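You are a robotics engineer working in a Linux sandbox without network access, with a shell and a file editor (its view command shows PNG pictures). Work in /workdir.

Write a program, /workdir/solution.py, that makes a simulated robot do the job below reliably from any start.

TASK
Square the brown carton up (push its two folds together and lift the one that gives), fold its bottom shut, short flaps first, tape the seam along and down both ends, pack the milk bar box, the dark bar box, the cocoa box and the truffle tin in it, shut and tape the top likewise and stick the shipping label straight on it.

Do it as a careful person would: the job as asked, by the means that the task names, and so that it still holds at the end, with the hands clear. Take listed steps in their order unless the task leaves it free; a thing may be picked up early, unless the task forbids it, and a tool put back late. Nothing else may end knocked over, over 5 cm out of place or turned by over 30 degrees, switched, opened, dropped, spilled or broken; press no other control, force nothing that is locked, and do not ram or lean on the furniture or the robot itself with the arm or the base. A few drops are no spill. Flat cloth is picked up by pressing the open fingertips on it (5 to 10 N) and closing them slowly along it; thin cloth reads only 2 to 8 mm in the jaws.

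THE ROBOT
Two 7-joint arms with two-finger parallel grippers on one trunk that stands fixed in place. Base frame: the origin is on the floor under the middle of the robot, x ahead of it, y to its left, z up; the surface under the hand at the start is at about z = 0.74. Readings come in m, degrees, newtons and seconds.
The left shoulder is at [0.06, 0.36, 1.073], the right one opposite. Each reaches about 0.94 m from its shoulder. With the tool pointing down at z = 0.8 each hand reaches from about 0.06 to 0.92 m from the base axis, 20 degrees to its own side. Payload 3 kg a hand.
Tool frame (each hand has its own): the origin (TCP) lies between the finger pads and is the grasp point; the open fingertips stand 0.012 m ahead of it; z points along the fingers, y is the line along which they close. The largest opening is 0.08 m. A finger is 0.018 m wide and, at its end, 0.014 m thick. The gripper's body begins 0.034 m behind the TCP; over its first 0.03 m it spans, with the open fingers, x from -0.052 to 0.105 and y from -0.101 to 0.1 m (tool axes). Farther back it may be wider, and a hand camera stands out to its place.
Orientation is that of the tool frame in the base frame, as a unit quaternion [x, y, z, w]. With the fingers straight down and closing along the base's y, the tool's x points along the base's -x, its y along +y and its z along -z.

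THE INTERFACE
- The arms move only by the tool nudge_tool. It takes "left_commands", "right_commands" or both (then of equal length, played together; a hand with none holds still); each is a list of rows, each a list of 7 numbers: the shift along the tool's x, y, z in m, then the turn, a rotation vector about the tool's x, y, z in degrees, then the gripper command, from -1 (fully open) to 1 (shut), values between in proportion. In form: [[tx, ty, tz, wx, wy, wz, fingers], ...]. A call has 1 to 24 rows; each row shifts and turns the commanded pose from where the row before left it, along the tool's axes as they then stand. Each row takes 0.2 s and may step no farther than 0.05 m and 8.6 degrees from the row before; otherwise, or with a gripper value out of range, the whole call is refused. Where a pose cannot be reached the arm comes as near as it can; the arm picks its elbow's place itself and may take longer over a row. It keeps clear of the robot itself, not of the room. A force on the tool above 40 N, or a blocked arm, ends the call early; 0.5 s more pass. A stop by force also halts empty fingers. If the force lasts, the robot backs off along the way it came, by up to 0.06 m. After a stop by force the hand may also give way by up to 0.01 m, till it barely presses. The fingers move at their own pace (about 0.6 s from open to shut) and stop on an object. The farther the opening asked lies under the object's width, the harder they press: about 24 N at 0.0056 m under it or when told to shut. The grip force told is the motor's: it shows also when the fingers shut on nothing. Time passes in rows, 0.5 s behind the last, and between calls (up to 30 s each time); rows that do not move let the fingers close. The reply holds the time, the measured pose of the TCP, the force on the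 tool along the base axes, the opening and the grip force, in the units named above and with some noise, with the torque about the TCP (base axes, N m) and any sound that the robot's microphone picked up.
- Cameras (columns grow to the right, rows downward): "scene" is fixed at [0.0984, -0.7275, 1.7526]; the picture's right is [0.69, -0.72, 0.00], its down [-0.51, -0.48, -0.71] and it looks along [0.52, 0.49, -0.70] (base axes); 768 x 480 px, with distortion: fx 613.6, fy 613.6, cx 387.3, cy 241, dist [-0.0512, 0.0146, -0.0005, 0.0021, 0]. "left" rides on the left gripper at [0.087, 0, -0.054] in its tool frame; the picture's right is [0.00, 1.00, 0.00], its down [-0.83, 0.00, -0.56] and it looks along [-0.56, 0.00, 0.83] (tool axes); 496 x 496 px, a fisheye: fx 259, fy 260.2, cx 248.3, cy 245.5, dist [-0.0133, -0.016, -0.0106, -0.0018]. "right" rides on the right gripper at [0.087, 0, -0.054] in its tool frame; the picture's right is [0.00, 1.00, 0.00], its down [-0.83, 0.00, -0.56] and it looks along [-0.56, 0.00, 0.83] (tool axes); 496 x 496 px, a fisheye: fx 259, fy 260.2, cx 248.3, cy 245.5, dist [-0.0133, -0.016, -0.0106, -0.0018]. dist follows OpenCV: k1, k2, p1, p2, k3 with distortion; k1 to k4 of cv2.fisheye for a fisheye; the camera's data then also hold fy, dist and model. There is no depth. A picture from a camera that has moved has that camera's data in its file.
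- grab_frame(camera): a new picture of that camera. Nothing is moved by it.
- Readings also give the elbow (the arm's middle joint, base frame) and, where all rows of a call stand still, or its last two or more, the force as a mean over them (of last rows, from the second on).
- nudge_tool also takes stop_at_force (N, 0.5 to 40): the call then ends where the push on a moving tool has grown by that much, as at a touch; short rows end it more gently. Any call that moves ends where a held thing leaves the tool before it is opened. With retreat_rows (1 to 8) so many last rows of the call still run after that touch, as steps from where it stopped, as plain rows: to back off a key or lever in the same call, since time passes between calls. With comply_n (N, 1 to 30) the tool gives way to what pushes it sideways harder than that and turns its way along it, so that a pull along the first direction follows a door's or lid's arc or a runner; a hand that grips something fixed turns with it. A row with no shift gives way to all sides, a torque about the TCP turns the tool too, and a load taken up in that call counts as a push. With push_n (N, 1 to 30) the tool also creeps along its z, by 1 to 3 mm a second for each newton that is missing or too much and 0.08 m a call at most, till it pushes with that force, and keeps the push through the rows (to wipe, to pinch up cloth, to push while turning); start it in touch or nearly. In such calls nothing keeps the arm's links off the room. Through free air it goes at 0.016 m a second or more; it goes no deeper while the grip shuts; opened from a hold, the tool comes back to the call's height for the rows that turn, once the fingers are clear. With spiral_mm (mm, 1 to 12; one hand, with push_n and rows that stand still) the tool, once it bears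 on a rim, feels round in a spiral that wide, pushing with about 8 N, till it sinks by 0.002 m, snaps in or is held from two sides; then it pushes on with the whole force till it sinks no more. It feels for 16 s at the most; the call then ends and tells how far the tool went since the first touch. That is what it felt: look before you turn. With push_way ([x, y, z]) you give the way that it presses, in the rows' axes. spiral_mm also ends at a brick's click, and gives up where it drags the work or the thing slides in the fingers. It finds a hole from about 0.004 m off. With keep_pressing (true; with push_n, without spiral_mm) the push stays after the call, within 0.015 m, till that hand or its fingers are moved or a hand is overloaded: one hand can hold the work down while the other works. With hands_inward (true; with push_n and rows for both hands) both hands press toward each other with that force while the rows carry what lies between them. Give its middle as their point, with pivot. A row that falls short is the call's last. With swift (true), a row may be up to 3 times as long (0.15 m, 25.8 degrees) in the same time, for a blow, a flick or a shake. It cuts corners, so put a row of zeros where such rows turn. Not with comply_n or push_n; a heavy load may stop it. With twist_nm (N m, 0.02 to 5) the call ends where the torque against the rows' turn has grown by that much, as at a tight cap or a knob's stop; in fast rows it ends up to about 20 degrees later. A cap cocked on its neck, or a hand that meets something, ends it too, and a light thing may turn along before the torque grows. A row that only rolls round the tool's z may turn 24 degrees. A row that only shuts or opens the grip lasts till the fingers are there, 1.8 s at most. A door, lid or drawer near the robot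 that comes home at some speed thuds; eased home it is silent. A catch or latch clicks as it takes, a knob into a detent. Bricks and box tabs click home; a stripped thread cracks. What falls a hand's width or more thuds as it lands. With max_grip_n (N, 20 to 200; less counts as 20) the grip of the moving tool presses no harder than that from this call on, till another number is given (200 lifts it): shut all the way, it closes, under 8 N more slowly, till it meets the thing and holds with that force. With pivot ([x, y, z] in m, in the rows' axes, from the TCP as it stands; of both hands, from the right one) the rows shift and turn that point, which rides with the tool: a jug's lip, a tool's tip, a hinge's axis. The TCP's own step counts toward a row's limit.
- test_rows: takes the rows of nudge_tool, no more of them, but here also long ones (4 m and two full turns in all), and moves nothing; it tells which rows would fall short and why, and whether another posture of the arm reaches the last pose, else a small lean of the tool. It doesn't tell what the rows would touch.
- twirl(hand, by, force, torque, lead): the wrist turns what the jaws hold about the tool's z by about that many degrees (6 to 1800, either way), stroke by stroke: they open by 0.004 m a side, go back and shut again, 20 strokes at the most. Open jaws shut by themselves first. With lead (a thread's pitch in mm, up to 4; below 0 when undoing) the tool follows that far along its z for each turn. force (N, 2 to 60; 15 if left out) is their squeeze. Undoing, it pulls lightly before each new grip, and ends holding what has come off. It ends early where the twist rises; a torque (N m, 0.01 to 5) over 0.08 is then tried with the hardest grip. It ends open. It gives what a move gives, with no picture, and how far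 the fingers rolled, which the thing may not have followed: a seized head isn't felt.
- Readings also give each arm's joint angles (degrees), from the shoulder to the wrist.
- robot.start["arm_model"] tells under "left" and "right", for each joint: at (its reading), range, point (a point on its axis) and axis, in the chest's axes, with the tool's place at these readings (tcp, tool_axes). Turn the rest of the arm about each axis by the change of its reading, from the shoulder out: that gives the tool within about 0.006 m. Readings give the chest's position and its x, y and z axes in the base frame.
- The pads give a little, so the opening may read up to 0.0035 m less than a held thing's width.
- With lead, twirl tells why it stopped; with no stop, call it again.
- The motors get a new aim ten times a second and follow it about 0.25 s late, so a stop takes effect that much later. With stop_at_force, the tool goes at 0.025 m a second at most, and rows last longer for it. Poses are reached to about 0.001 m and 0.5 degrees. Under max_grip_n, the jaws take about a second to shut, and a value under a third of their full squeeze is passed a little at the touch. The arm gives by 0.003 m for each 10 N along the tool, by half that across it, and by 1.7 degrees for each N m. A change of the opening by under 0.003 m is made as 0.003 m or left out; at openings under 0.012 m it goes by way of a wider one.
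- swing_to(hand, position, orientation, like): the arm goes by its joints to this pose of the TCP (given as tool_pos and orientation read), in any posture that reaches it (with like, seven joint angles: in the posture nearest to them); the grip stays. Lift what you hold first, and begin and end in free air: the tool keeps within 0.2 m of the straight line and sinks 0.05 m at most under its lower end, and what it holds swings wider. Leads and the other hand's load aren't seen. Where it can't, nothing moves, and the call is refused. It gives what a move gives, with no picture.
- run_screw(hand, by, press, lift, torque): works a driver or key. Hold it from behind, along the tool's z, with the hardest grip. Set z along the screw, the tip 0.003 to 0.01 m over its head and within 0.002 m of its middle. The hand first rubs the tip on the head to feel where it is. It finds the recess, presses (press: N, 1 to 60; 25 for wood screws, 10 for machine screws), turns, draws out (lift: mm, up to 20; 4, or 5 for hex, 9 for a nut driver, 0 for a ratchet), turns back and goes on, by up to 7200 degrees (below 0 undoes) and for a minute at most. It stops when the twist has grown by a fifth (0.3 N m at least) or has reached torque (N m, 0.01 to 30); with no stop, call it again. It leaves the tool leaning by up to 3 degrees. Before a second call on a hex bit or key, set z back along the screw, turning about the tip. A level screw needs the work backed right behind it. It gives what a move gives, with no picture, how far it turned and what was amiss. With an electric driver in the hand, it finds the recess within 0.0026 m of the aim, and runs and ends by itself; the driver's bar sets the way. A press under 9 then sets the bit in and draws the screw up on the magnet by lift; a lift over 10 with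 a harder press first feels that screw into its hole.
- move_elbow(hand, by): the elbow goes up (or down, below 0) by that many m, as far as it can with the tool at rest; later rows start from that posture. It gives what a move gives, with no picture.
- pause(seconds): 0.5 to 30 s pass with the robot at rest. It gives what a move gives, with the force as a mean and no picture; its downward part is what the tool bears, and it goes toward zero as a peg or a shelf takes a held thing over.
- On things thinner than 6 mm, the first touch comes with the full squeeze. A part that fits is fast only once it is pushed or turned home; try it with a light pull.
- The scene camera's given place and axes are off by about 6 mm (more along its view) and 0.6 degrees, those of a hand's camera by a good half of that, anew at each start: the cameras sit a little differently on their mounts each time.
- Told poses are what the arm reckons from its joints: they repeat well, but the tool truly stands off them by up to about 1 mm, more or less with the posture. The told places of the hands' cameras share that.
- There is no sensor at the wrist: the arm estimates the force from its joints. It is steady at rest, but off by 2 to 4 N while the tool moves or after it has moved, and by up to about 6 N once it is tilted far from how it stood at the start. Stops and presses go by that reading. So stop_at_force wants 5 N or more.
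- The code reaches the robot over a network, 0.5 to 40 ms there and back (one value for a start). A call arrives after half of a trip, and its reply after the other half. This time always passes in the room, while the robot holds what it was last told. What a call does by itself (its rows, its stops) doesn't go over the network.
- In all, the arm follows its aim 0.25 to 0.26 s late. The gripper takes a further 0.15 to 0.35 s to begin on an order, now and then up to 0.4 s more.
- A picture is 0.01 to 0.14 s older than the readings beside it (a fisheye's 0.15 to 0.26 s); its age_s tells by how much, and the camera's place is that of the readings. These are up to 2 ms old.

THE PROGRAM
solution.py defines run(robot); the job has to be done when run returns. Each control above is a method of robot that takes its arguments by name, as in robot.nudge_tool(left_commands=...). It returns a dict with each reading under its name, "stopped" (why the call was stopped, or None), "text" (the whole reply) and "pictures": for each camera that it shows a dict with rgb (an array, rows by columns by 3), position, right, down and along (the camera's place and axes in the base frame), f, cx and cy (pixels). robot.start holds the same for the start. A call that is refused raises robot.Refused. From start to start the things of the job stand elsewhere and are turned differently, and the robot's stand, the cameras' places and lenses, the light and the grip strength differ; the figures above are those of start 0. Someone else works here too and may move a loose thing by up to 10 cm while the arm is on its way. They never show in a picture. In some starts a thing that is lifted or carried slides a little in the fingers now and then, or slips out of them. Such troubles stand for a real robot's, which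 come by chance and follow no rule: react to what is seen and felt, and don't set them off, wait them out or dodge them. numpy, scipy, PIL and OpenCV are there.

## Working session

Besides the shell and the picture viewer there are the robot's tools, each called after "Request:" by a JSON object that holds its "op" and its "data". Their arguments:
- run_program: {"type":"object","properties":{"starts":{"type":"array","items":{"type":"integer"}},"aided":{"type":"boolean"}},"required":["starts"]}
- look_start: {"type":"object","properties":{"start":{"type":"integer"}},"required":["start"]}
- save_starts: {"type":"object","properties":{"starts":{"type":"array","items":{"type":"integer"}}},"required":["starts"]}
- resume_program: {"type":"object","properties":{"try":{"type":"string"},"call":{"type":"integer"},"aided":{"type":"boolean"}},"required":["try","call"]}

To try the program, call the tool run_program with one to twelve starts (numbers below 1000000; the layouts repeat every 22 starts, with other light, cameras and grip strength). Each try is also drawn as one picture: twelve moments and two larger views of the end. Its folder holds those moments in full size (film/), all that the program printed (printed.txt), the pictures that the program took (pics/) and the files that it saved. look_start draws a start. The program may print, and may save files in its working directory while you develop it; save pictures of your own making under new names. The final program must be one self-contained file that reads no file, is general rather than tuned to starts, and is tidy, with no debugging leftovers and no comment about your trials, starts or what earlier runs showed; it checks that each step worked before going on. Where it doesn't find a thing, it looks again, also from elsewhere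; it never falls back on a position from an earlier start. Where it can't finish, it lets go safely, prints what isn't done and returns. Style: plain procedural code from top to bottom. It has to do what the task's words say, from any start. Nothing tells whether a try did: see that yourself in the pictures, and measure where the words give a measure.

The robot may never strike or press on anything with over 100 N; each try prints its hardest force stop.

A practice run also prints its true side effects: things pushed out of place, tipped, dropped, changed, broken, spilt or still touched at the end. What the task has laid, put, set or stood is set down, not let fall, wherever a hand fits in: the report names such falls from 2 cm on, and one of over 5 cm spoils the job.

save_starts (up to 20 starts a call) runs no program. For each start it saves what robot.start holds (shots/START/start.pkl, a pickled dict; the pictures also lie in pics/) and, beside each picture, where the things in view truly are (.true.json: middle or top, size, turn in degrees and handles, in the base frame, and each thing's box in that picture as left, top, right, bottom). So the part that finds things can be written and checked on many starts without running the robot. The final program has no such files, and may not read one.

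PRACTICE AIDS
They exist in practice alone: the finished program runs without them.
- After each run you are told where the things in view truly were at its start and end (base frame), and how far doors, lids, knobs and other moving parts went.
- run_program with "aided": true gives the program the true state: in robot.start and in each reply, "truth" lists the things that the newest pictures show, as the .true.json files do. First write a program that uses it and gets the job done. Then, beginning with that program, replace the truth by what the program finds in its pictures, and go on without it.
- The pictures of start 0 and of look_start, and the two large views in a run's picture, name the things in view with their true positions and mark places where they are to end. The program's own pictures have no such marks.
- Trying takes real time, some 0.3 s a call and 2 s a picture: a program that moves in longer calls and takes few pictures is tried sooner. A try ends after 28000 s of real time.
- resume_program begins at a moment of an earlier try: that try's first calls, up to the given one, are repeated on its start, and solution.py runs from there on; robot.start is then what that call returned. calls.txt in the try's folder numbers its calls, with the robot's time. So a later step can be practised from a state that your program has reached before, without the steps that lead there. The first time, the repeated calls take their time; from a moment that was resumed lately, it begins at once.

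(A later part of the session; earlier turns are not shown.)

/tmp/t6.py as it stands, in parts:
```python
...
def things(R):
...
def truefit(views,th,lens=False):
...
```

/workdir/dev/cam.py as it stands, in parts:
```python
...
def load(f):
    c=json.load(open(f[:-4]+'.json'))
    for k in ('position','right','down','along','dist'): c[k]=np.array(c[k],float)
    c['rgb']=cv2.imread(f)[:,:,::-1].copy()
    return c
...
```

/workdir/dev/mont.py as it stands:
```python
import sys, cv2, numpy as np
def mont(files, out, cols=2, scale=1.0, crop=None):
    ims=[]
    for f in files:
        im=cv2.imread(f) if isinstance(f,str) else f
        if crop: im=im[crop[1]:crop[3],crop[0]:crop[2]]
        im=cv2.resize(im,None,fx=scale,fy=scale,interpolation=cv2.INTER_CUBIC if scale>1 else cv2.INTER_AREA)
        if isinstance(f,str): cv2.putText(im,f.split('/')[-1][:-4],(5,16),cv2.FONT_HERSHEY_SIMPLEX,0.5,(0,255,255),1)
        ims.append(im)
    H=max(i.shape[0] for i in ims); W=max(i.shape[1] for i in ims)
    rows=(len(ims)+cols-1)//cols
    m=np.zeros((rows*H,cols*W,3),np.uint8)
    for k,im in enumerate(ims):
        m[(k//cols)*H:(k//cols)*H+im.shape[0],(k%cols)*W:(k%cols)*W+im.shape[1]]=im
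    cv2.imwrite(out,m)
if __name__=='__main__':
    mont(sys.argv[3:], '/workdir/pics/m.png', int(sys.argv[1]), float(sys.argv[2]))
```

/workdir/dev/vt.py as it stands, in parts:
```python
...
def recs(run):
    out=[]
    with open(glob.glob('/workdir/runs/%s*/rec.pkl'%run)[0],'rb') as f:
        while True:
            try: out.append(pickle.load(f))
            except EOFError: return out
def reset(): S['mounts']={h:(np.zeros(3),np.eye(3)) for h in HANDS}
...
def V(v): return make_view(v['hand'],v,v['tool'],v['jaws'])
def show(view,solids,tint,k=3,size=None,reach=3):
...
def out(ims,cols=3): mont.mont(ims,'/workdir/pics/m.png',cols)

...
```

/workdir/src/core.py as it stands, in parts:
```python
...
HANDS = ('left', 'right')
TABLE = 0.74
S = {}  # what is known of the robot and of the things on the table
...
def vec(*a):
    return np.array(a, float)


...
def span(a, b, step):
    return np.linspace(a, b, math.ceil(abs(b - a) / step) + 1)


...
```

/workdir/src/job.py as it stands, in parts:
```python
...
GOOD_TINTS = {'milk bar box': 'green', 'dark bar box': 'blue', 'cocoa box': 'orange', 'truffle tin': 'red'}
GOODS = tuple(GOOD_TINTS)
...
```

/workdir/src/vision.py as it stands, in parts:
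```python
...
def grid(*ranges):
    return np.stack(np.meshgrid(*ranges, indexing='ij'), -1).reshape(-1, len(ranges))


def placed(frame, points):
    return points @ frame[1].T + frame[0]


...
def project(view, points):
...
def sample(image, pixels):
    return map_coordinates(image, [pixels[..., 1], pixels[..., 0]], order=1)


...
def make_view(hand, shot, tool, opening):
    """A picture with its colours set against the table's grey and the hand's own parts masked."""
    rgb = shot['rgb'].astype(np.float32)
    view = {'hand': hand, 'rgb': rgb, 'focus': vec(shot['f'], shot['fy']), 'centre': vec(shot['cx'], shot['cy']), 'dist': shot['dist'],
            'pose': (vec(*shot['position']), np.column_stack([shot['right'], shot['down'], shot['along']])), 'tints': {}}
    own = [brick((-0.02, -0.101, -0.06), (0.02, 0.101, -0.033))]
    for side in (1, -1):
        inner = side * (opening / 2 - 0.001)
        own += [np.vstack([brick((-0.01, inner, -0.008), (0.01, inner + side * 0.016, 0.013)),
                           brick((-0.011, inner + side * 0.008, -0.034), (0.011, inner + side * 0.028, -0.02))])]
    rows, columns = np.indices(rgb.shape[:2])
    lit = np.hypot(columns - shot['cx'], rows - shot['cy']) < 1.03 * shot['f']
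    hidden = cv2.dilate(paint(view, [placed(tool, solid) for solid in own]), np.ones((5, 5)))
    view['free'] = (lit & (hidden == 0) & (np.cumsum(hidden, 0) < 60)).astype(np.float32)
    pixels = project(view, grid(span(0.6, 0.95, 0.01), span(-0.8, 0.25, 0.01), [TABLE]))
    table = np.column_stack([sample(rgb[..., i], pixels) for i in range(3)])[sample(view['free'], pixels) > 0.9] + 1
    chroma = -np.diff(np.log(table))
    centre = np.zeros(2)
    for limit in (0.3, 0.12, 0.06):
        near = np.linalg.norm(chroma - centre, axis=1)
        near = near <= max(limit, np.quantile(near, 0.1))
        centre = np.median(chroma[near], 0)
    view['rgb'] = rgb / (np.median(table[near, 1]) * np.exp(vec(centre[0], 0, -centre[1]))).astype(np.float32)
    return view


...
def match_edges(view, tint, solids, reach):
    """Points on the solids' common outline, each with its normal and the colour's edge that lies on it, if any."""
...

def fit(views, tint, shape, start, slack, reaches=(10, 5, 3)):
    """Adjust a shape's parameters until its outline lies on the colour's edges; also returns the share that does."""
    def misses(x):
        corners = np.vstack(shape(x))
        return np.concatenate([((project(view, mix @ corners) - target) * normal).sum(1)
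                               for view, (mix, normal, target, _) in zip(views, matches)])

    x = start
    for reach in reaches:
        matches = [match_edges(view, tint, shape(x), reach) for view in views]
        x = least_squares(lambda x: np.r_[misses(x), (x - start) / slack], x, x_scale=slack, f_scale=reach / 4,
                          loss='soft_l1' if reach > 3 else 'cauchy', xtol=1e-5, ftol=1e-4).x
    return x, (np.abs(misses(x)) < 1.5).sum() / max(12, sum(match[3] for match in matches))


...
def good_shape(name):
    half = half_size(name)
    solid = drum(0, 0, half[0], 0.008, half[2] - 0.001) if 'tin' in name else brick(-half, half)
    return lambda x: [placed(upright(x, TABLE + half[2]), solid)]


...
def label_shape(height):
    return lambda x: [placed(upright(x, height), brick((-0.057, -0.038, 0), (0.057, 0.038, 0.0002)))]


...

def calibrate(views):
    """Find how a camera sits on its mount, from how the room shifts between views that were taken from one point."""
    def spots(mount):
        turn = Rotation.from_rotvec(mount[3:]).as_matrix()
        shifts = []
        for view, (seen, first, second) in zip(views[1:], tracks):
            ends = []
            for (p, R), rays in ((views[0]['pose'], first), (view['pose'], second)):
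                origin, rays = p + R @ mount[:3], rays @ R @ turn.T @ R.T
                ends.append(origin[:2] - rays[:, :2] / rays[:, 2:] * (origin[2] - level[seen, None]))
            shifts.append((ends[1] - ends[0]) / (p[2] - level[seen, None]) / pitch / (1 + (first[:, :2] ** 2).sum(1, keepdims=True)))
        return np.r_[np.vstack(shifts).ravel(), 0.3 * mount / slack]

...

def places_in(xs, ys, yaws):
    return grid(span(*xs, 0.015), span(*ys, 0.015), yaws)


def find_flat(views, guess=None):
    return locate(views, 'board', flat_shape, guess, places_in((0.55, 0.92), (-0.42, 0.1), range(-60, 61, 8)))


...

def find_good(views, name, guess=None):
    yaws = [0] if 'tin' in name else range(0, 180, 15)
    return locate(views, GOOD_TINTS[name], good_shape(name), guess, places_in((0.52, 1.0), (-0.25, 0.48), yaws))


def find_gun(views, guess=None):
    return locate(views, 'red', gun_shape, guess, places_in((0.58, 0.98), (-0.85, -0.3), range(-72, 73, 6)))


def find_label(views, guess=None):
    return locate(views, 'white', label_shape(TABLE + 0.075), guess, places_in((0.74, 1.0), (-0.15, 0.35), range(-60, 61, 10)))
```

```bash
cd /workdir; cat > /tmp/t7.py <<'E'
exec(open('/workdir/dev/vt.py').read())
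ims=[]
for run in sys.argv[1:]:
    R=recs(run); reset()
    for h in HANDS:
        views=[V(v) for v in R[0]['args'][0][h]]
        st=np.array([v['rgb'] for v in views])
        for im in (st.max(0),st[2]):
            im=np.clip(im*120,0,255).astype(np.uint8)[:,:,::-1]
            ims.append(cv2.resize(np.hstack([im[290:400,80:190],im[290:400,306:416]]),None,fx=1.7,fy=1.7,interpolation=cv2.INTER_CUBIC))
out(ims,4)
E
python3 /tmp/t7.py 067_start0 067_start5 067_start2 067_start16
```

```text
(no output)
```

View /workdir/pics/m.png

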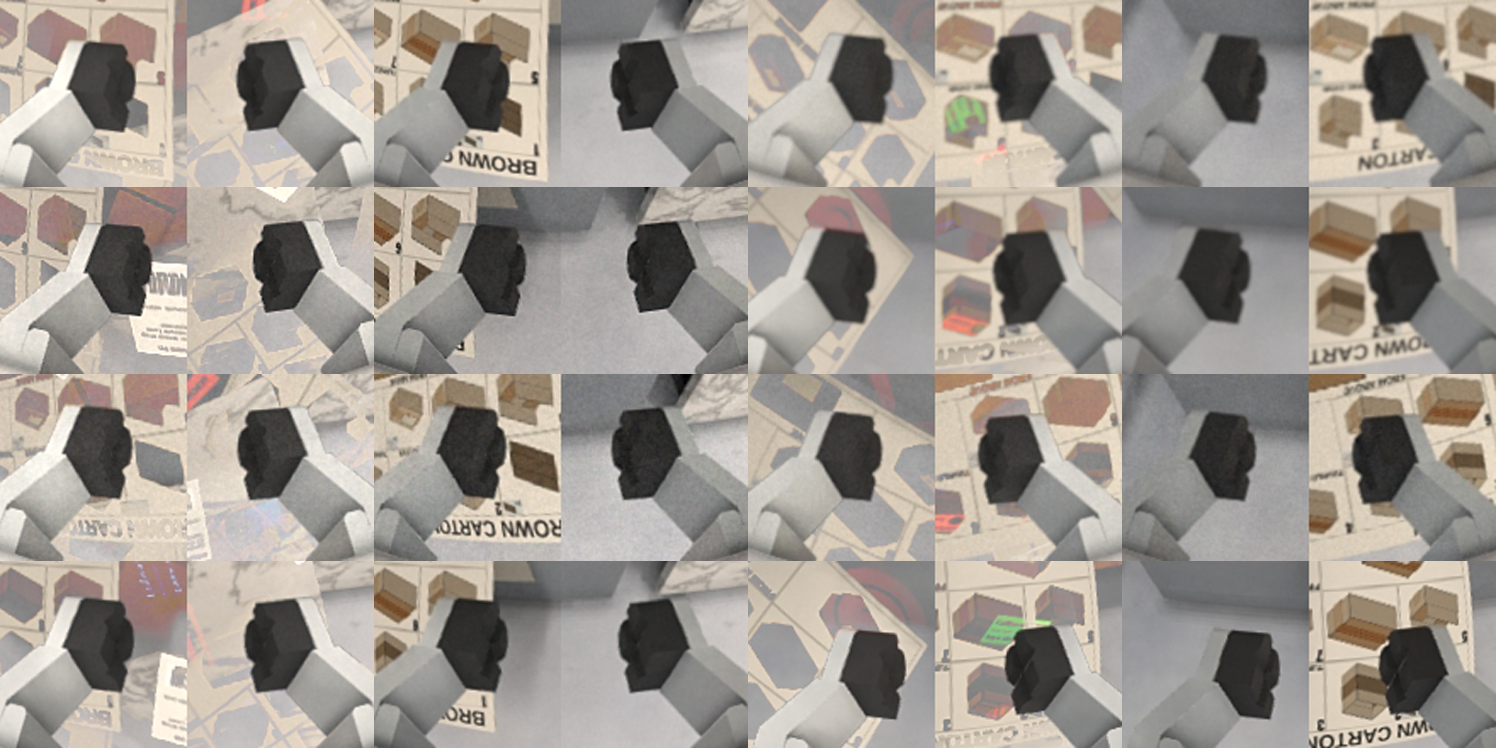

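```bash
cd /workdir; python3 /tmp/t6.py 067_start0 067_start5 067_start2 067_start8 067_start1 067_start16 >/dev/null; cat > /tmp/t8.py <<'E'
exec(open('/workdir/dev/vt.py').read())
mounts=pickle.load(open('/tmp/mounts.pkl','rb'))
def setm(h,m): S['mounts'][h]=m[:3],Rotation.from_rotvec(m[3:6]).as_matrix()
def pads(views,tool):
    dark=cv2.GaussianBlur(np.max([v['rgb'].mean(2) for v in views],0),(0,0),1)
    n,lab,st,cen=cv2.connectedComponentsWithStats((dark<0.55).astype(np.uint8))
    res=[]
    for side in (1,-1):
        px=project(views[0],tool[0]+tool[1]@vec(0,side*0.044,0.003))
        i=np.argmin(np.linalg.norm(cen-px,axis=1)+1000*((st[:,4]<700)|(st[:,4]>2500)))
        res.append(np.r_[cen[i],st[i,4]])
    return np.array(res)
D=[]
for (run,h),m in mounts.items():
    R=recs(run); reset(); raw=R[0]['args'][0][h]; views=[V(v) for v in raw]
    p=pads(views,raw[0]['tool']); D.append((run,h,m,views[0],raw[0]['tool'],p))
def res(x):
    o=[]
    for run,h,m,v,tool,p in D:
        setm(h,m); o.append((project(v,tool[0]+np.array([x*vec(1,s,1) for s in(1,-1)])@tool[1].T)-p[:,:2]).ravel())
    return np.array(o)
x=least_squares(lambda x:res(x).ravel(),vec(0,0.044,0.003),x_scale=1e-3).x; print(x*1e3)
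mean=np.mean([d[5] for d in D],0)
for d,r in zip(D,res(x)): print(d[0],d[1][0],(d[2]*[1e3,1e3,1e3,57.3,57.3,57.3]).round(1),(d[5]-mean)[:,:2].ravel().round(1),d[5][:,2],r.round(1))
E
python3 /tmp/t8.py
```

```text
[-29.269  59.977  22.638]
067_start0 l [-1.4 -2.8 -1.4 -0.1  0.3  0.4] [-4.5 -2.4 -0.4 -1.5] [1324. 1012.] [ 2.4  2.1 -1.5  2.6]
067_start0 r [ 0.5  1.2 -4.8 -0.1 -0.3  0.2] [-2.1 -7.   3.7 -6.4] [1223. 1205.] [ 0.   1.  -2.2  0.6]
067_start5 l [-3.6 -1.  -2.1 -0.1 -0.5  0.3] [ 5.4 -5.8  7.4 -4.6] [1377. 1341.] [-0.9  2.4 -2.3  2.6]
067_start5 r [ 1.1  2.1  3.2 -0.1 -0.2 -0.4] [ 2.   0.5 -7.8 -1. ] [1490. 1436.] [-0.8 -1.8  1.4 -2.3]
067_start2 l [ 1.1  2.4 -1.4  0.1  0.4 -0.3] [-3.9 -5.7 -3.5 -6.1] [1326. 1105.] [-3.4  2.8 -3.8  1.2]
067_start2 r [ 2.  -2.7 -5.1 -0.6  0.  -0.3] [-8.7 -2.7 -3.3 -4.5] [1286. 1254.] [-1.4  2.3 -0.7  1.8]
067_start8 l [ 0.8 -1.  -6.1 -0.4 -0.   0.4] [-5.5 -3.3  1.3 -3.4] [1281. 1285.] [-1.6 -2.7 -2.2 -2. ]
067_start8 r [ 1.7 -1.6 -1.   0.2 -0.1  0.3] [-1.7  4.3 -1.4  5.1] [1382. 1220.] [-1.3 -3.  -2.4 -3.6]
067_start1 l [-0.8 -6.4  2.3 -0.5  0.   0.1] [ 4.5 10.7  0.1 10. ] [1335. 1072.] [-5.2 -1.6 -3.3 -1.2]
067_start1 r [-0.7 -0.2  3.4  0.4 -0.4  0.3] [ 5.7  2.4 -4.1  2.6] [1515. 1484.] [-0.1  0.5  2.1  0.5]
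067_start16 l [ 0.9  1.5  0.6 -0.3  0.5 -0.4] [ 0.9 -2.6 -2.7 -3.9] [1430. 1257.] [-4.2 -0.5 -2.9 -1.2]
067_start16 r [-8.3 -8.4 -1.  -0.4  0.1  0.1] [ 7.8 11.6 10.8 13.7] [1336. 1284.] [ 0.9 -1.   2.   0.5]
```

```bash
cd /workdir; cat > /tmp/t9.py <<'E'
exec(open('/workdir/dev/vt.py').read())
ims=[]
for run in ['067_start%d'%i for i in (0,5,2,8,1,16)]:
    R=recs(run); reset()
    for h in HANDS:
        views=[V(v) for v in R[0]['args'][0][h]]
        st=np.array([v['rgb'].mean(2) for v in views])
        im=cv2.GaussianBlur(st.max(0),(0,0),1)
        im=np.hstack([im[290:400,80:190],im[290:400,306:416]])
        im=cv2.applyColorMap((np.clip(np.floor(im*10)/15,0,1)*255).astype(np.uint8),cv2.COLORMAP_JET)
        ims.append(cv2.resize(im,None,fx=1.6,fy=1.6,interpolation=cv2.INTER_NEAREST))
out(ims,4)
E
python3 /tmp/t9.py
```

```text
(no output)
```

View /workdir/pics/m.png

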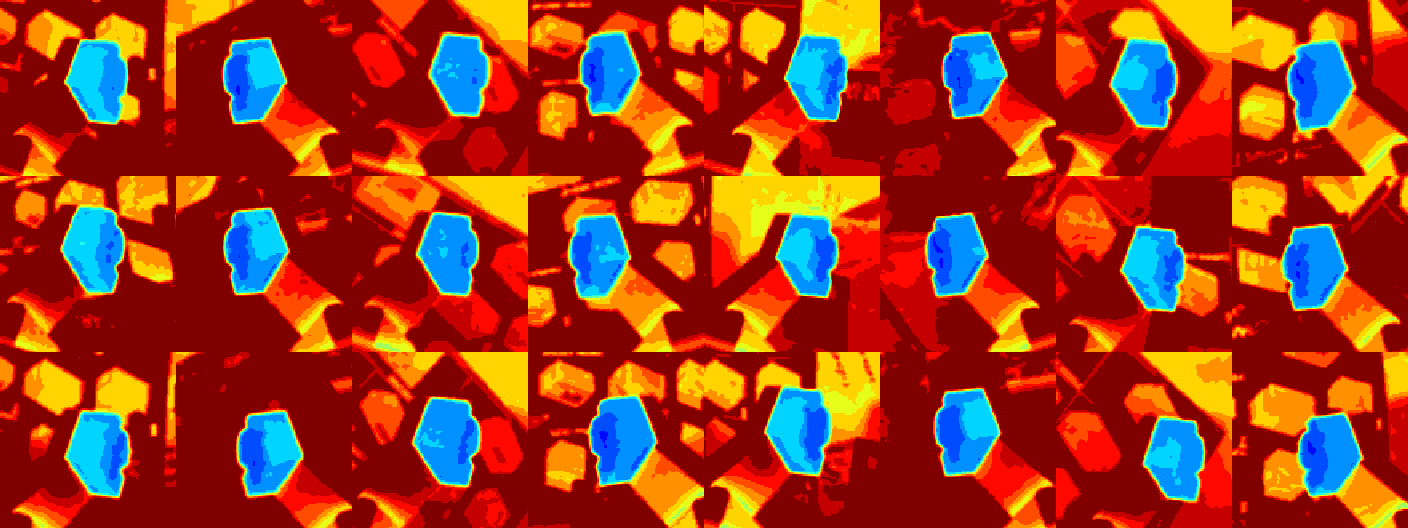

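```bash
cd /workdir; cat > /tmp/t8.py <<'E'
exec(open('/tmp/t6.py').read().split("if __name__")[0])
def pads(views,tool):
    dark=cv2.GaussianBlur(np.max([v['rgb'].mean(2) for v in views],0),(0,0),1)
    n,lab,st,cen=cv2.connectedComponentsWithStats((dark<0.75).astype(np.uint8))
    res=[]
    for side in (1,-1):
        px=project(views[0],tool[0]+tool[1]@vec(0,side*0.044,0.003))
        i=np.argmin(np.linalg.norm(cen-px,axis=1)+1000*((st[:,4]<700)|(st[:,4]>2500)))
        res.append(np.r_[cen[i],st[i,4]])
    return np.array(res)
D=[]
for run in ['067_start%d'%i for i in (0,5,2,8,1,16)]:
  for h in HANDS:
    R=recs(run); reset(); raw=R[0]['args'][0][h]; views=[V(v) for v in raw]; th=things(R)
    p=pads(views,raw[0]['tool']); m,_,_=truefit(views,th); setm(h,m)
    M=[(v,s,match_edges(v,t,s,3)) for v in views for t,s in th]
    M=[(v,mix@np.vstack(s),n,t) for v,s,(mix,n,t,_) in M]
    for v in views: v['f0'],v['c0']=v['focus'].copy(),v['centre'].copy()
    D.append((run,h,m[:6],views,raw[0]['tool'],p,M))
mean=np.mean([d[5] for d in D],0); print(mean)
def res1(d,m,x,lens,world):
    run,h,_,views,tool,p,M=d; setm(h,m)
    for v in views: v['focus']=v['f0']*(1+m[6]*lens); v['centre']=v['c0']+m[7:9]*260*lens
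    pad=(project(views[0],tool[0]+np.array([x*vec(1,s,1) for s in(1,-1)])@tool[1].T)-p[:,:2]).ravel()
    e=np.concatenate([((project(v,P+world*m[9:12])-t)*n).sum(1) for v,P,n,t in M])
    return pad,e
for lens,world in((0,0),(1,0),(0,1)):
  x=vec(0.002,0.046,0.003)
  for it in range(4):
    ms=[least_squares(lambda m:(lambda pad,e:np.r_[np.tile(pad,200)*0.3,e,m[6:]*100])(*res1(d,m,x,lens,world)),np.r_[d[2],np.zeros(6)],x_scale=0.003,loss='soft_l1').x for d in D]
    # centre: mean mount = 0
    R0=np.column_stack([[0,1,0],[-0.83,0,-0.56],[-0.56,0,0.83]]); x=x-(R0@np.mean(ms,0)[:3])*vec(1,0,1)
  print('lens',lens,'world',world,x*1e3)
  for d,m in zip(D,ms):
    pad,e=res1(d,m,x,lens,world); print(d[0][4:],d[1][0],(m[:6]*K).round(1),(m[6:9]*[100,260,260]).round(1) if lens else '',(m[9:]*1e3).round(1) if world else '',d[5][:,2],pad.round(1),'%.2f'%np.median(np.abs(e)))
E
python3 /tmp/t8.py
```

```text
[[ 357.706  341.311 1484.583]
 [ 142.924  341.486 1477.   ]]
lens 0 world 0 [-3.876 46.     5.624]
start0 l [-0.3 -0.1 -1.5  0.2  0.2  0.3]   [1448. 1454.] [-0.3 -0.4  0.2  0.4] 0.60
start0 r [-0.1  1.6 -4.3 -0.  -0.2  0.3]   [1354. 1339.] [-0.6 -0.3  0.6 -0. ] 0.65
start5 l [-3.5  1.  -1.9  0.2 -0.5  0.3]   [1475. 1502.] [-0.7 -0.3  0.7  0.1] 0.64
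start5 r [ 1.2  1.9  4.  -0.2 -0.2 -0.4]   [1627. 1582.] [-1.  -0.3  1.5 -0.7] 0.51
start2 l [-1.1  4.4 -0.6  0.4  0.7 -0.2]   [1496. 1491.] [-1.9 -0.6  0.9  0.2] 0.60
start2 r [ 0.6 -0.1 -3.7 -0.2  0.2 -0.3]   [1414. 1374.] [-1.  -0.1  1.   0.1] 0.59
start8 l [-0.4 -1.5 -4.9 -0.4  0.1  0.5]   [1385. 1407.] [-1.9 -1.1  0.8  0.3] 0.71
start8 r [ 0.6 -2.2 -0.3  0.1 -0.   0.4]   [1491. 1462.] [-1.1 -0.7  0.9 -0.4] 0.43
start1 l [-2.5 -3.5  3.8 -0.1  0.2  0.1]   [1500. 1511.] [-2.  -0.9  0.8  0.4] 0.75
start1 r [ 0.1  1.3  3.9  0.6 -0.5  0.2]   [1638. 1604.] [-0.7  0.   1.1 -0.4] 0.59
start16 l [-0.6  2.1  2.  -0.2  0.7 -0.4]   [1546. 1593.] [-1.8 -0.6  1.1 -0.1] 0.61
start16 r [-5.5 -5.1 -0.5 -0.  -0.1  0. ]   [1441. 1405.] [-1.1 -0.5  1.6  0.3] 0.77
lens 1 world 0 [-3.102 46.     4.837]
start0 l [-0.1 -0.3 -2.6  0.3  0.7  0.4] [ 0.2  2.2 -0.3]  [1448. 1454.] [-0.1 -0.5 -0.1  0.6] 0.57
start0 r [-0.1  1.5 -4.8 -0.2 -0.   0.3] [0.  1.  0.8]  [1354. 1339.] [-0.1 -0.3  0.1  0.2] 0.66
start5 l [-3.6  1.  -2.5  0.1 -0.7  0.3] [ 0.  -0.9  0.3]  [1475. 1502.] [-0.2 -0.1  0.2  0.2] 0.65
start5 r [ 1.4  1.9  4.4 -0.   0.1 -0.3] [-0.3  1.4 -0.5]  [1627. 1582.] [ 0.  -0.   0.1 -0.3] 0.54
start2 l [-1.3  4.4  0.2  1.   0.4 -0.2] [-0.4 -1.6 -2.7]  [1496. 1491.] [-0.4 -0.2 -0.2  0.4] 0.57
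start2 r [ 0.8  0.1 -3.6 -0.9  0.2 -0.2] [-0.2  0.2  3. ]  [1414. 1374.] [-0.3 -0.1  0.1  0.3] 0.60
start8 l [-1.  -1.2 -3.2 -0.7 -0.8  0.4] [-0.8 -4.6  1.5]  [1385. 1407.] [-0.2 -0.7 -0.3  0.3] 0.73
start8 r [ 0.7 -2.1  0.1 -0.  -0.3  0.4] [-0.2 -0.8  0.5]  [1491. 1462.] [-0.1 -0.3 -0.2 -0.1] 0.43
start1 l [-3.  -3.4  4.8 -0.2 -0.2  0. ] [-0.6 -2.5  0.4]  [1500. 1511.] [-0.4 -0.4 -0.1  0.7] 0.73
start1 r [ 0.2  1.3  3.7  0.5 -0.2  0.3] [-0.1  1.3  0.2]  [1638. 1604.] [-0.   0.1  0.3 -0. ] 0.55
start16 l [-0.8  2.3  3.  -0.5  0.4 -0.4] [-0.5 -1.5  1.3]  [1546. 1593.] [-0.3 -0.3 -0.1  0.2] 0.58
start16 r [-5.3 -5.  -0.2  0.1  0.1  0. ] [-0.2  1.  -0.4]  [1441. 1405.] [-0.2 -0.2  0.4  0.6] 0.71
lens 0 world 1 [-3.559 46.     5.431]
start0 l [-0.6 -0.4 -1.5  0.1  0.4  0.3]  [ 1.1  1.3 -0.1] [1448. 1454.] [-0.3 -0.5 -0.2  0.4] 0.38
start0 r [ 0.1  1.5 -4.1 -0.1 -0.4  0.3]  [ 0.9 -0.7 -0.7] [1354. 1339.] [-0.1 -0.3  0.2 -0. ] 0.62
start5 l [-4.1  0.8 -1.9 -0.  -0.2  0.2]  [ 1.8  1.5 -0. ] [1475. 1502.] [-0.6 -0.5  0.3 -0.1] 0.40
start5 r [ 1.2  2.   4.3 -0.  -0.2 -0.4]  [-0.7 -0.  -1.1] [1627. 1582.] [-0.4  0.1  0.8 -0.3] 0.51
start2 l [-1.3  4.7  0.1  0.5  0.8 -0.2]  [-0.1  0.5 -2.1] [1496. 1491.] [-0.8 -0.2 -0.1  0.5] 0.59
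start2 r [ 1.  -0.1 -3.7 -0.2  0.  -0.2]  [ 0.8 -1.1 -0.8] [1414. 1374.] [-0.6 -0.1  0.7  0.1] 0.52
start8 l [-1.2 -1.1 -4.2 -0.2  0.5  0.5]  [ 0.6  2.1 -3. ] [1385. 1407.] [-1.  -1.  -0.2  0.9] 0.69
start8 r [ 0.6 -2.   0.2  0.2 -0.   0.4]  [-0.5  0.  -1.5] [1491. 1462.] [-0.3 -0.2  0.1  0.1] 0.45
start1 l [-3.1 -3.6  4.1 -0.1  0.5  0.1]  [ 1.   1.6 -1. ] [1500. 1511.] [-1.6 -0.9  0.2  0.7] 0.61
start1 r [ 0.3  1.3  4.3  0.6 -0.6  0.3]  [ 0.5 -0.4 -1.1] [1638. 1604.] [-0.   0.3  0.3 -0.1] 0.59
start16 l [-0.5  2.3  2.6 -0.1  0.6 -0.4]  [ 0.  -0.5 -1.9] [1546. 1593.] [-0.7 -0.3  0.3  0.3] 0.55
start16 r [-5.1 -5.1 -0.6  0.  -0.3 -0. ]  [ 0.1 -2.5 -0.6] [1441. 1405.] [-0.6 -0.2  1.5  0.2] 0.64
```

```bash
cd /workdir; cat > /tmp/t10.py <<'E'
exec(open('/tmp/t8.py').read().split("D=[]")[0])
PAD=np.array([(0,0.0442,0.003),(0,-0.0442,0.003)])
slack=vec(0.0025,0.0025,0.003,0.006,0.006,0.006)
code=open('/workdir/src/vision.py').read()
code=code[code.index('def calibrate'):code.index('def places_in')].replace("0.3 * mount / slack]","0.3 * mount / slack, np.tile(padres(mount),20)*0.5]")
exec(code)
tot={}
for run in ['067_start%d'%i for i in (0,5,2,8,1,16)]:
  for h in HANDS:
    R=recs(run); reset(); raw=R[0]['args'][0][h]; views=[V(v) for v in raw]; th=things(R); tool=raw[0]['tool']
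    p=pads(views,tool)[:,:2]
    def padres(m): setm(h,m); return (project(views[0],placed(tool,PAD))-p).ravel()
    ms={'none':np.zeros(6)}
    ms['pads']=least_squares(lambda m:np.r_[padres(m)/0.4,m/slack],np.zeros(6),x_scale=slack).x
    reset(); calibrate(views); m=S['mounts'][h]; ms['tracks']=np.r_[m[0],Rotation.from_matrix(m[1]).as_rotvec()]
    # objects
    setm(h,ms['pads']); obj=[('board',flat_shape,find_flat(views))]
    if h=='left': obj+=[(GOOD_TINTS[n],good_shape(n),find_good(views,n)) for n in GOODS]
    else: obj+=[('red',gun_shape,find_gun(views))]
    obj=[o for o in obj if o[2] is not None]
    x=np.r_[ms['pads'],np.concatenate([o[2] for o in obj])]; x0=x.copy()
    sc=np.r_[slack,np.tile([0.02,0.02,12],len(obj))]
    for reach in (4,3):
        setm(h,x); M=[[match_edges(v,t,sh(x[6+3*i:9+3*i]),reach) for v in views] for i,(t,sh,_) in enumerate(obj)]
        def res(x):
            r=[np.tile(padres(x[:6]),20)*.5,(x-np.r_[np.zeros(6),x0[6:]])/sc*0.5]
            for i,(t,sh,_) in enumerate(obj):
                c=np.vstack(sh(x[6+3*i:9+3*i]))
                r+=[((project(v,mix@c)-tg)*n).sum(1) for v,(mix,n,tg,_) in zip(views,M[i])]
            return np.concatenate(r)
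        x=least_squares(res,x,x_scale=sc,loss='soft_l1',f_scale=0.7).x
    ms['objs']=x[:6]
    print(run,h)
    for k,m in ms.items():
        setm(h,m); es=[]
        for r in R[2:]:
            f=r['f']
            if f=='find_flat': y=find_flat(views,r['result'])
            elif f=='find_gun' and h=='right': y=find_gun(views,r['result'])
            elif f=='find_good' and h=='left': y=find_good(views,r['args'][1],r['result'])
            else: continue
            if y is not None: es.append(np.r_[(y-r['result'])[:2]*1e3,S['support']])
        es=np.array(es); tot.setdefault((k,h),[]).append(es)
        print('  %-7s'%k,(m*K).round(2),es.mean(0).round(2))
for k,v in tot.items(): v=np.vstack(v); print(k,v.mean(0).round(2),v.std(0).round(2))
E
python3 /tmp/t10.py
```

```text
067_start0 left
  none    [0. 0. 0. 0. 0. 0.] [ 3.05 -0.68  0.78]
  pads    [-0.12 -0.61 -1.47  0.01  0.05  0.13] [ 1.94 -0.38  0.87]
  tracks  [-0.6  -0.35 -1.32  0.11  0.38  0.24] [1.33 1.22 0.93]
  objs    [-0.58 -0.66 -2.07  0.02  0.44  0.27] [1.44 1.59 0.92]
067_start0 right
  none    [0. 0. 0. 0. 0. 0.] [-2.    1.66  0.79]
  pads    [-0.72  1.43 -3.82 -0.08 -0.    0.07] [-0.33  0.93  0.92]
  tracks  [ 0.26  0.99 -3.78 -0.24 -0.33  0.52] [1.23 0.09 0.94]
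  objs    [ 1.05  1.21 -4.72 -0.12 -0.74  0.69] [ 1.3  -1.88  0.94]
067_start5 left
  none    [0. 0. 0. 0. 0. 0.] [2.72 6.61 0.66]
  pads    [-4.23  0.74 -1.4  -0.04 -0.17  0.03] [2.14 1.61 0.9 ]
  tracks  [-4.16  0.81 -1.56 -0.03 -0.17  0.07] [2.09 1.68 0.91]
  objs    [-4.1   0.43 -2.67 -0.12 -0.15  0.05] [2.17 1.67 0.92]
067_start5 right
  none    [0. 0. 0. 0. 0. 0.] [-3.96  0.6   0.86]
  pads    [ 1.07  2.11  4.47 -0.02 -0.05 -0.24] [-1.53  1.22  0.92]
  tracks  [-0.47  1.19  2.64 -0.19  0.17 -0.51] [-1.41  0.8   0.96]
  objs    [ 0.97  1.52  3.   -0.12 -0.21 -0.34] [-1.46 -0.23  0.95]
067_start2 left
  none    [0. 0. 0. 0. 0. 0.] [-1.28 -2.73  0.83]
  pads    [ 0.22  3.64  0.76 -0.11 -0.03 -0.11] [ 2.86 -3.52  0.7 ]
  tracks  [-1.39  4.06  0.7   0.29  0.76 -0.18] [0.37 0.2  0.9 ]
  objs    [-0.62  3.74 -1.21  0.34  0.7  -0.17] [-0.52  0.74  0.95]
067_start2 right
  none    [0. 0. 0. 0. 0. 0.] [-1.55 -1.84  0.82]
  pads    [ 1.06  0.51 -3.07 -0.04 -0.04 -0.22] [-0.79 -1.45  0.89]
  tracks  [ 1.29  0.13 -2.99 -0.25 -0.13 -0.21] [ 0.32 -1.79  0.89]
  objs    [ 0.12 -0.2  -4.36 -0.23  0.28 -0.5 ] [-0.95 -0.3   0.93]
067_start8 left
  none    [0. 0. 0. 0. 0. 0.] [0.5  0.86 0.63]
  pads    [-0.82 -0.63 -3.8  -0.01 -0.02  0.05] [-0.7   0.09  0.64]
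  tracks  [-0.49 -1.95 -3.78 -0.38  0.16  0.88] [-0.92  2.55  0.73]
  objs    [-0.62 -1.87 -5.97 -0.39  0.52  0.47] [0.62 3.05 0.76]
067_start8 right
  none    [0. 0. 0. 0. 0. 0.] [ 1.8  -1.56  0.85]
  pads    [ 0.11 -2.14  0.36  0.07  0.08  0.17] [-0.29  0.22  0.93]
  tracks  [ 0.54 -2.07  0.34  0.13 -0.05  0.37] [-0.67  0.17  0.92]
  objs    [ 0.34 -2.12 -0.47  0.17  0.08  0.25] [-0.87  0.44  0.93]
067_start1 left
  none    [0. 0. 0. 0. 0. 0.] [1.32 1.2  0.88]
  pads    [-2.16 -2.72  4.44  0.12 -0.16 -0.14] [ 0.59 -0.98  0.7 ]
  tracks  [-1.46 -4.99  1.86 -0.52  0.29 -0.05] [0.73 1.67 0.88]
  objs    [-2.64 -3.04  3.47 -0.1   0.36  0.32] [0.13 1.77 0.88]
067_start1 right
  none    [0. 0. 0. 0. 0. 0.] [1.31 2.73 0.8 ]
  pads    [-0.93  0.49  4.51  0.03  0.01  0.12] [2.1  2.57 0.71]
  tracks  [ 0.37  1.04  4.14  0.44 -0.66  0.17] [ 0.64 -0.52  0.93]
  objs    [-0.08  0.79  3.36  0.41 -0.5   0.14] [ 0.27 -0.32  0.93]
067_start16 left
  none    [0. 0. 0. 0. 0. 0.] [-4.31 -3.44  0.75]
  pads    [ 0.93  2.51  2.79 -0.05 -0.05 -0.23] [-1.18 -3.05  0.84]
  tracks  [ 0.35  1.58  2.81 -0.44  0.29 -0.04] [ 0.75 -1.53  0.83]
  objs    [-0.17  1.74  1.7  -0.28  0.55 -0.35] [ 0.19 -0.77  0.89]
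067_start16 right
  none    [0. 0. 0. 0. 0. 0.] [4.79 4.26 0.52]
  pads    [-4.81 -4.2   0.33  0.13 -0.25 -0.09] [-0.09 -2.12  0.84]
  tracks  [-6.34 -4.83  0.6  -0.2   0.22 -0.72] [1.09 0.11 0.7 ]
  objs    [-5.55 -5.68 -2.28 -0.07 -0.34 -0.05] [-0.15 -3.57  0.88]
('none', 'left') [0.5  0.43 0.76] [3.   3.55 0.13]
('pads', 'left') [ 0.94 -1.04  0.77] [2.27 2.14 0.13]
('tracks', 'left') [0.73 0.96 0.86] [1.45 1.65 0.11]
('objs', 'left') [0.67 1.34 0.89] [1.55 1.45 0.11]
('none', 'right') [0.06 0.97 0.77] [3.14 2.36 0.13]
('pads', 'right') [-0.16  0.23  0.87] [1.33 1.64 0.1 ]
('tracks', 'right') [ 0.2  -0.19  0.89] [1.61 1.02 0.1 ]
('objs', 'right') [-0.31 -0.98  0.93] [1.59 1.41 0.05]
```

```bash
cd /workdir; python3 - <<'E'
s=open('src/vision.py').read()
a=s.index('def calibrate(views):'); b=s.index('def places_in')
s=s[:a]+'''def find_pads(views):
    """The middles of the two black finger pads, which stay dark whatever lies behind them in the views."""
    brightest = cv2.GaussianBlur(np.max([view['rgb'].mean(2) for view in views], 0), (0, 0), 1)
    _, _, sizes, middles = cv2.connectedComponentsWithStats((brightest < 0.75).astype(np.uint8))
    middles = middles[(sizes[:, 4] > 1000) & (sizes[:, 4] < 2100)]
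    pads = placed(views[0]['tool'], np.array([(0, 0.0442, 0.003), (0, -0.0442, 0.003)]))
    return [(pad, middle) for pad in pads for middle in middles if np.linalg.norm(project(views[0], pad) - middle) < 30]


def calibrate(views, things):
    """Find how a camera sits on its mount, from its finger pads and from things (tint, shape, place) seen in its views."""
    def misses(x):
        S['mounts'][views[0]['hand']] = x[:3], Rotation.from_rotvec(x[3:6]).as_matrix()
        errors = [0.5 * (x - start) / slack] + [0.5 * (project(views[0], pad) - middle) for pad, middle in pads] * 20
        for (_, shape, _), place, matched in zip(things, x[6:].reshape(-1, 3), matches):
            errors.append(edge_misses(views, shape(place), matched))
        return np.concatenate(errors)

    pads = find_pads(views)
    x = start = np.concatenate([np.zeros(6)] + [place for _, _, place in things])
    slack = np.r_[0.0025, 0.0025, 0.003, 0.006, 0.006, 0.006, np.tile((0.02, 0.02, 12), len(things))]
    for reach in (5, 3):
        matches = [[match_edges(view, tint, shape(place), reach) for view in views]
                   for (tint, shape, _), place in zip(things, x[6:].reshape(-1, 3))]
        x = least_squares(misses, x, x_scale=slack, loss='soft_l1', f_scale=0.7, ftol=1e-4).x
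        misses(x)
    log('mount', views[0]['hand'], (x[:6] * [1e3, 1e3, 1e3, 57.3, 57.3, 57.3]).round(1), len(pads), len(things))  # DEV


def find_edges(views):
    """The table's near edge (x) and its left one (y): where its grey gives out."""
    def last_grey(steps, points):
        grey = seen = 0
        for view in views:
            pixels = project(view, points)
            rgb = np.stack([sample(view['rgb'][..., i], pixels) for i in range(3)])
            free = sample(view['free'], pixels)
            grey, seen = grey + (free * (np.abs(rgb - 1.05).max(0) < 0.35) * (np.ptp(rgb, axis=0) < 0.2)).sum(1), seen + free.sum(1)
        return steps[np.cumprod(grey > 0.25 * seen).sum() - 1]

    xs, ys = span(0.66, 0.45, 0.004), span(0.15, 0.55, 0.004)
    return (last_grey(xs, grid(xs, span(-0.1, 0.25, 0.01), [TABLE]).reshape(len(xs), -1, 3)),
            last_grey(ys, grid(span(0.6, 0.98, 0.01), ys, [TABLE]).reshape(-1, len(ys), 3).swapaxes(0, 1)))


'''+s[b:]
s=s.replace('''def fit(views, tint, shape, start, slack, reaches=(10, 5, 3)):
    """Adjust a shape's parameters until its outline lies on the colour's edges; also returns the share that does."""
    def misses(x):
        corners = np.vstack(shape(x))
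        return np.concatenate([((project(view, mix @ corners) - target) * normal).sum(1)
                               for view, (mix, normal, target, _) in zip(views, matches)])

    x = start
    for reach in reaches:
        matches = [match_edges(view, tint, shape(x), reach) for view in views]
        x = least_squares(lambda x: np.r_[misses(x), (x - start) / slack], x, x_scale=slack, f_scale=reach / 4,
                          loss='soft_l1' if reach > 3 else 'cauchy', xtol=1e-5, ftol=1e-4).x
    return x, (np.abs(misses(x)) < 1.5).sum() / max(12, sum(match[3] for match in matches))
''','''def edge_misses(views, solids, matches):
    corners = np.vstack(solids)
    return np.concatenate([((project(view, mix @ corners) - target) * normal).sum(1)
                           for view, (mix, normal, target, _) in zip(views, matches)])


def fit(views, tint, shape, start, slack, reaches=(10, 5, 3)):
    """Adjust a shape's parameters until its outline lies on the colour's edges; also returns the share that does."""
    x = start
    for reach in reaches:
        matches = [match_edges(view, tint, shape(x), reach) for view in views]
        x = least_squares(lambda x: np.r_[edge_misses(views, shape(x), matches), (x - start) / slack], x, x_scale=slack,
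                          f_scale=reach / 4, loss='soft_l1' if reach > 3 else 'cauchy', xtol=1e-5, ftol=1e-4).x
    return x, (np.abs(edge_misses(views, shape(x), matches)) < 1.5).sum() / max(12, sum(match[3] for match in matches))
''')
s=s.replace("np.column_stack([shot['right'], shot['down'], shot['along']])), 'tints': {}}","np.column_stack([shot['right'], shot['down'], shot['along']])), 'tool': tool, 'tints': {}}")
open('src/vision.py','w').write(s)
E
cat > /tmp/t5.py <<'E'
exec(open('/workdir/dev/vt.py').read())
log=lambda *a:print(*a)
K=vec(1e3,1e3,1)
def err(x,t,name=''):
    if x is None: return 'None'
    e=(x-t)*K; e[2]=0 if 'tin' in name else (e[2]+90)%180-90
    return '%4.1f %4.1f %4.1f q%.2f'%(*e,S['support'])
ims=[]
for run in sys.argv[1:]:
    R=recs(run); reset(); print('==',run); t=time.time()
    views={h:[V(v) for v in R[0]['args'][0][h]] for h in HANDS}
    for h in HANDS:
        calibrate(views[h],[])
        th=[('board',flat_shape,find_flat(views[h]))]+([(GOOD_TINTS[n],good_shape(n),find_good(views[h],n)) for n in GOODS] if h=='left' else [('red',gun_shape,find_gun(views[h]))])
        calibrate(views[h],[x for x in th if x[2] is not None])
    print('%.1fs'%(time.time()-t)); e=find_edges(views['left']); print('edges',e)
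    o=[]
    for r in R[2:]:
        f=r['f']; name=r['args'][1] if f=='find_good' else f[5:]
        if f=='find_flat': x=find_flat(views['left']+views['right'])
        elif f=='find_gun': x=find_gun(views['right'])
        elif f=='find_label': x=find_label(views['left']); lab=r['result']
        else: x=find_good(views['left'],name)
        o.append(name[:5]+' '+err(x,r['result'],name))
    print(' | '.join(o))
    v=views['left'][2]; im=np.clip(v['rgb']*120,0,255).astype(np.uint8)[:,:,::-1].copy()
    for P in (grid([e[0]],span(-.3,e[1],.02),[TABLE]),grid(span(e[0],1,.02),[e[1]],[TABLE])): cv2.polylines(im,[project(v,P).astype(np.int32)],False,(0,0,255))
    ims+=[cv2.resize(im,(372,372),interpolation=cv2.INTER_AREA),cv2.resize(show(v,label_shape(.815)(lab),'white'),(372,372))]
out(ims,4)
E
python3 /tmp/t5.py 067_start0 067_start5 067_start2 067_start8 067_start1 067_start16
```

```text
== 067_start0
mount left [-0.1 -0.6 -1.5  0.   0.1  0.2] 2 0
mount left [-0.6 -0.7 -2.1  0.   0.4  0.3] 2 5
mount right [-0.7  1.4 -3.9 -0.1  0.   0.1] 2 0
mount right [ 1.1  1.2 -4.7 -0.1 -0.8  0.7] 2 2
2.1s
edges (np.float64(0.5450943396226415), np.float64(0.43000000000000005))
flat  2.0  0.1  0.0 q0.84 | gun -1.1 -2.3 -0.3 q0.99 | label  1.3  1.8  0.1 q1.00 | milk   1.6  1.6  0.3 q1.00 | dark   2.4  1.0  1.5 q0.71 | cocoa  1.6  2.0  0.6 q0.99 | truff  1.5  1.3  0.0 q1.00
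== 067_start5
mount left [-4.4  0.7 -1.4 -0.  -0.1  0. ] 2 0
mount left [-4.1  0.4 -2.7 -0.1 -0.2  0. ] 2 5
mount right [ 1.   2.1  4.5 -0.  -0.1 -0.3] 2 0
mount right [ 1.   1.5  3.  -0.1 -0.2 -0.3] 2 2
1.8s
edges (np.float64(0.5450943396226415), np.float64(0.32999999999999996))
flat -0.4  0.6 -0.1 q0.88 | gun -1.5 -0.5  0.6 q0.99 | label  2.9  1.8  0.0 q0.98 | milk   2.2  1.3  1.0 q0.84 | dark   2.9  1.8  0.5 q0.99 | cocoa  1.9  1.9 -0.2 q0.92 | truff  1.3  1.6  0.0 q0.93
== 067_start2
mount left [ 0.2  3.7  0.8 -0.1 -0.  -0.1] 2 0
mount left [-0.6  3.8 -1.2  0.3  0.7 -0.2] 2 5
mount right [ 1.   0.5 -3.1 -0.  -0.  -0.3] 2 0
mount right [ 0.1 -0.2 -4.4 -0.2  0.3 -0.5] 2 2
2.0s
edges (np.float64(0.5886792452830188), np.float64(0.43000000000000005))
flat -1.7  0.9  0.2 q0.88 | gun  1.0  0.2  1.0 q0.98 | label None | milk   0.5  0.7 -0.2 q1.00 | dark  -0.4 -0.4  0.2 q0.98 | cocoa -0.7  0.7 -0.2 q0.96 | truff -1.0  1.0  0.0 q0.99
== 067_start8
mount left [-0.8 -0.6 -3.8 -0.  -0.   0.1] 2 0
mount left [-0.6 -1.9 -6.  -0.4  0.5  0.5] 2 5
mount right [ 0.1 -2.2  0.4  0.1  0.1  0.2] 2 0
mount right [ 0.3 -2.1 -0.5  0.2  0.1  0.3] 2 2
2.0s
edges (np.float64(0.5411320754716982), np.float64(0.28200000000000003))
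flat -1.2  1.6  0.1 q0.82 | gun -0.1  0.9  0.2 q0.99 | label -0.2  3.0  0.2 q0.84 | milk  -0.1  2.3  0.1 q0.70 | dark   0.6  4.1  1.4 q0.92 | cocoa  3.3  0.9  4.0 q0.66 | truff -1.2  3.8  0.0 q0.70
== 067_start1
mount left [-2.2 -2.8  4.5  0.1 -0.2 -0.2] 2 0
mount left [-2.6 -3.   3.5 -0.1  0.4  0.3] 2 5
mount right [-0.9  0.5  4.5  0.   0.   0.1] 2 0
mount right [-0.1  0.8  3.4  0.4 -0.5  0.1] 2 2
2.1s
edges (np.float64(0.6560377358490567), np.float64(0.382))
flat -0.8  1.0  0.5 q0.86 | gun  0.5 -0.4  0.7 q0.96 | label 140.1 -104.9 -9.3 q0.54 | milk   0.4 -0.1  0.1 q0.94 | dark   1.0  1.2 -0.5 q0.92 | cocoa  1.7  2.5 -0.6 q0.69 | truff  2.1  1.9  0.0 q0.96
== 067_start16
mount left [ 0.9  2.5  2.8 -0.  -0.1 -0.3] 2 0
mount left [-0.2  1.6  1.5 -0.3  0.6 -0.4] 2 5
mount right [-5.  -4.3  0.4  0.1 -0.2 -0.1] 2 0
mount right [-5.5 -5.7 -2.3 -0.1 -0.3 -0.1] 2 2
1.6s
edges (np.float64(0.5411320754716982), np.float64(0.378))
flat -0.4 -2.0  0.0 q0.84 | gun  0.2 -4.1  0.6 q0.93 | label -1.2 -0.8  0.3 q0.86 | milk   0.3 -0.9  0.2 q0.92 | dark   1.5 -0.2  0.1 q0.67 | cocoa  0.4 -1.0 -0.0 q0.97 | truff -0.4 -0.6  0.0 q0.98
```

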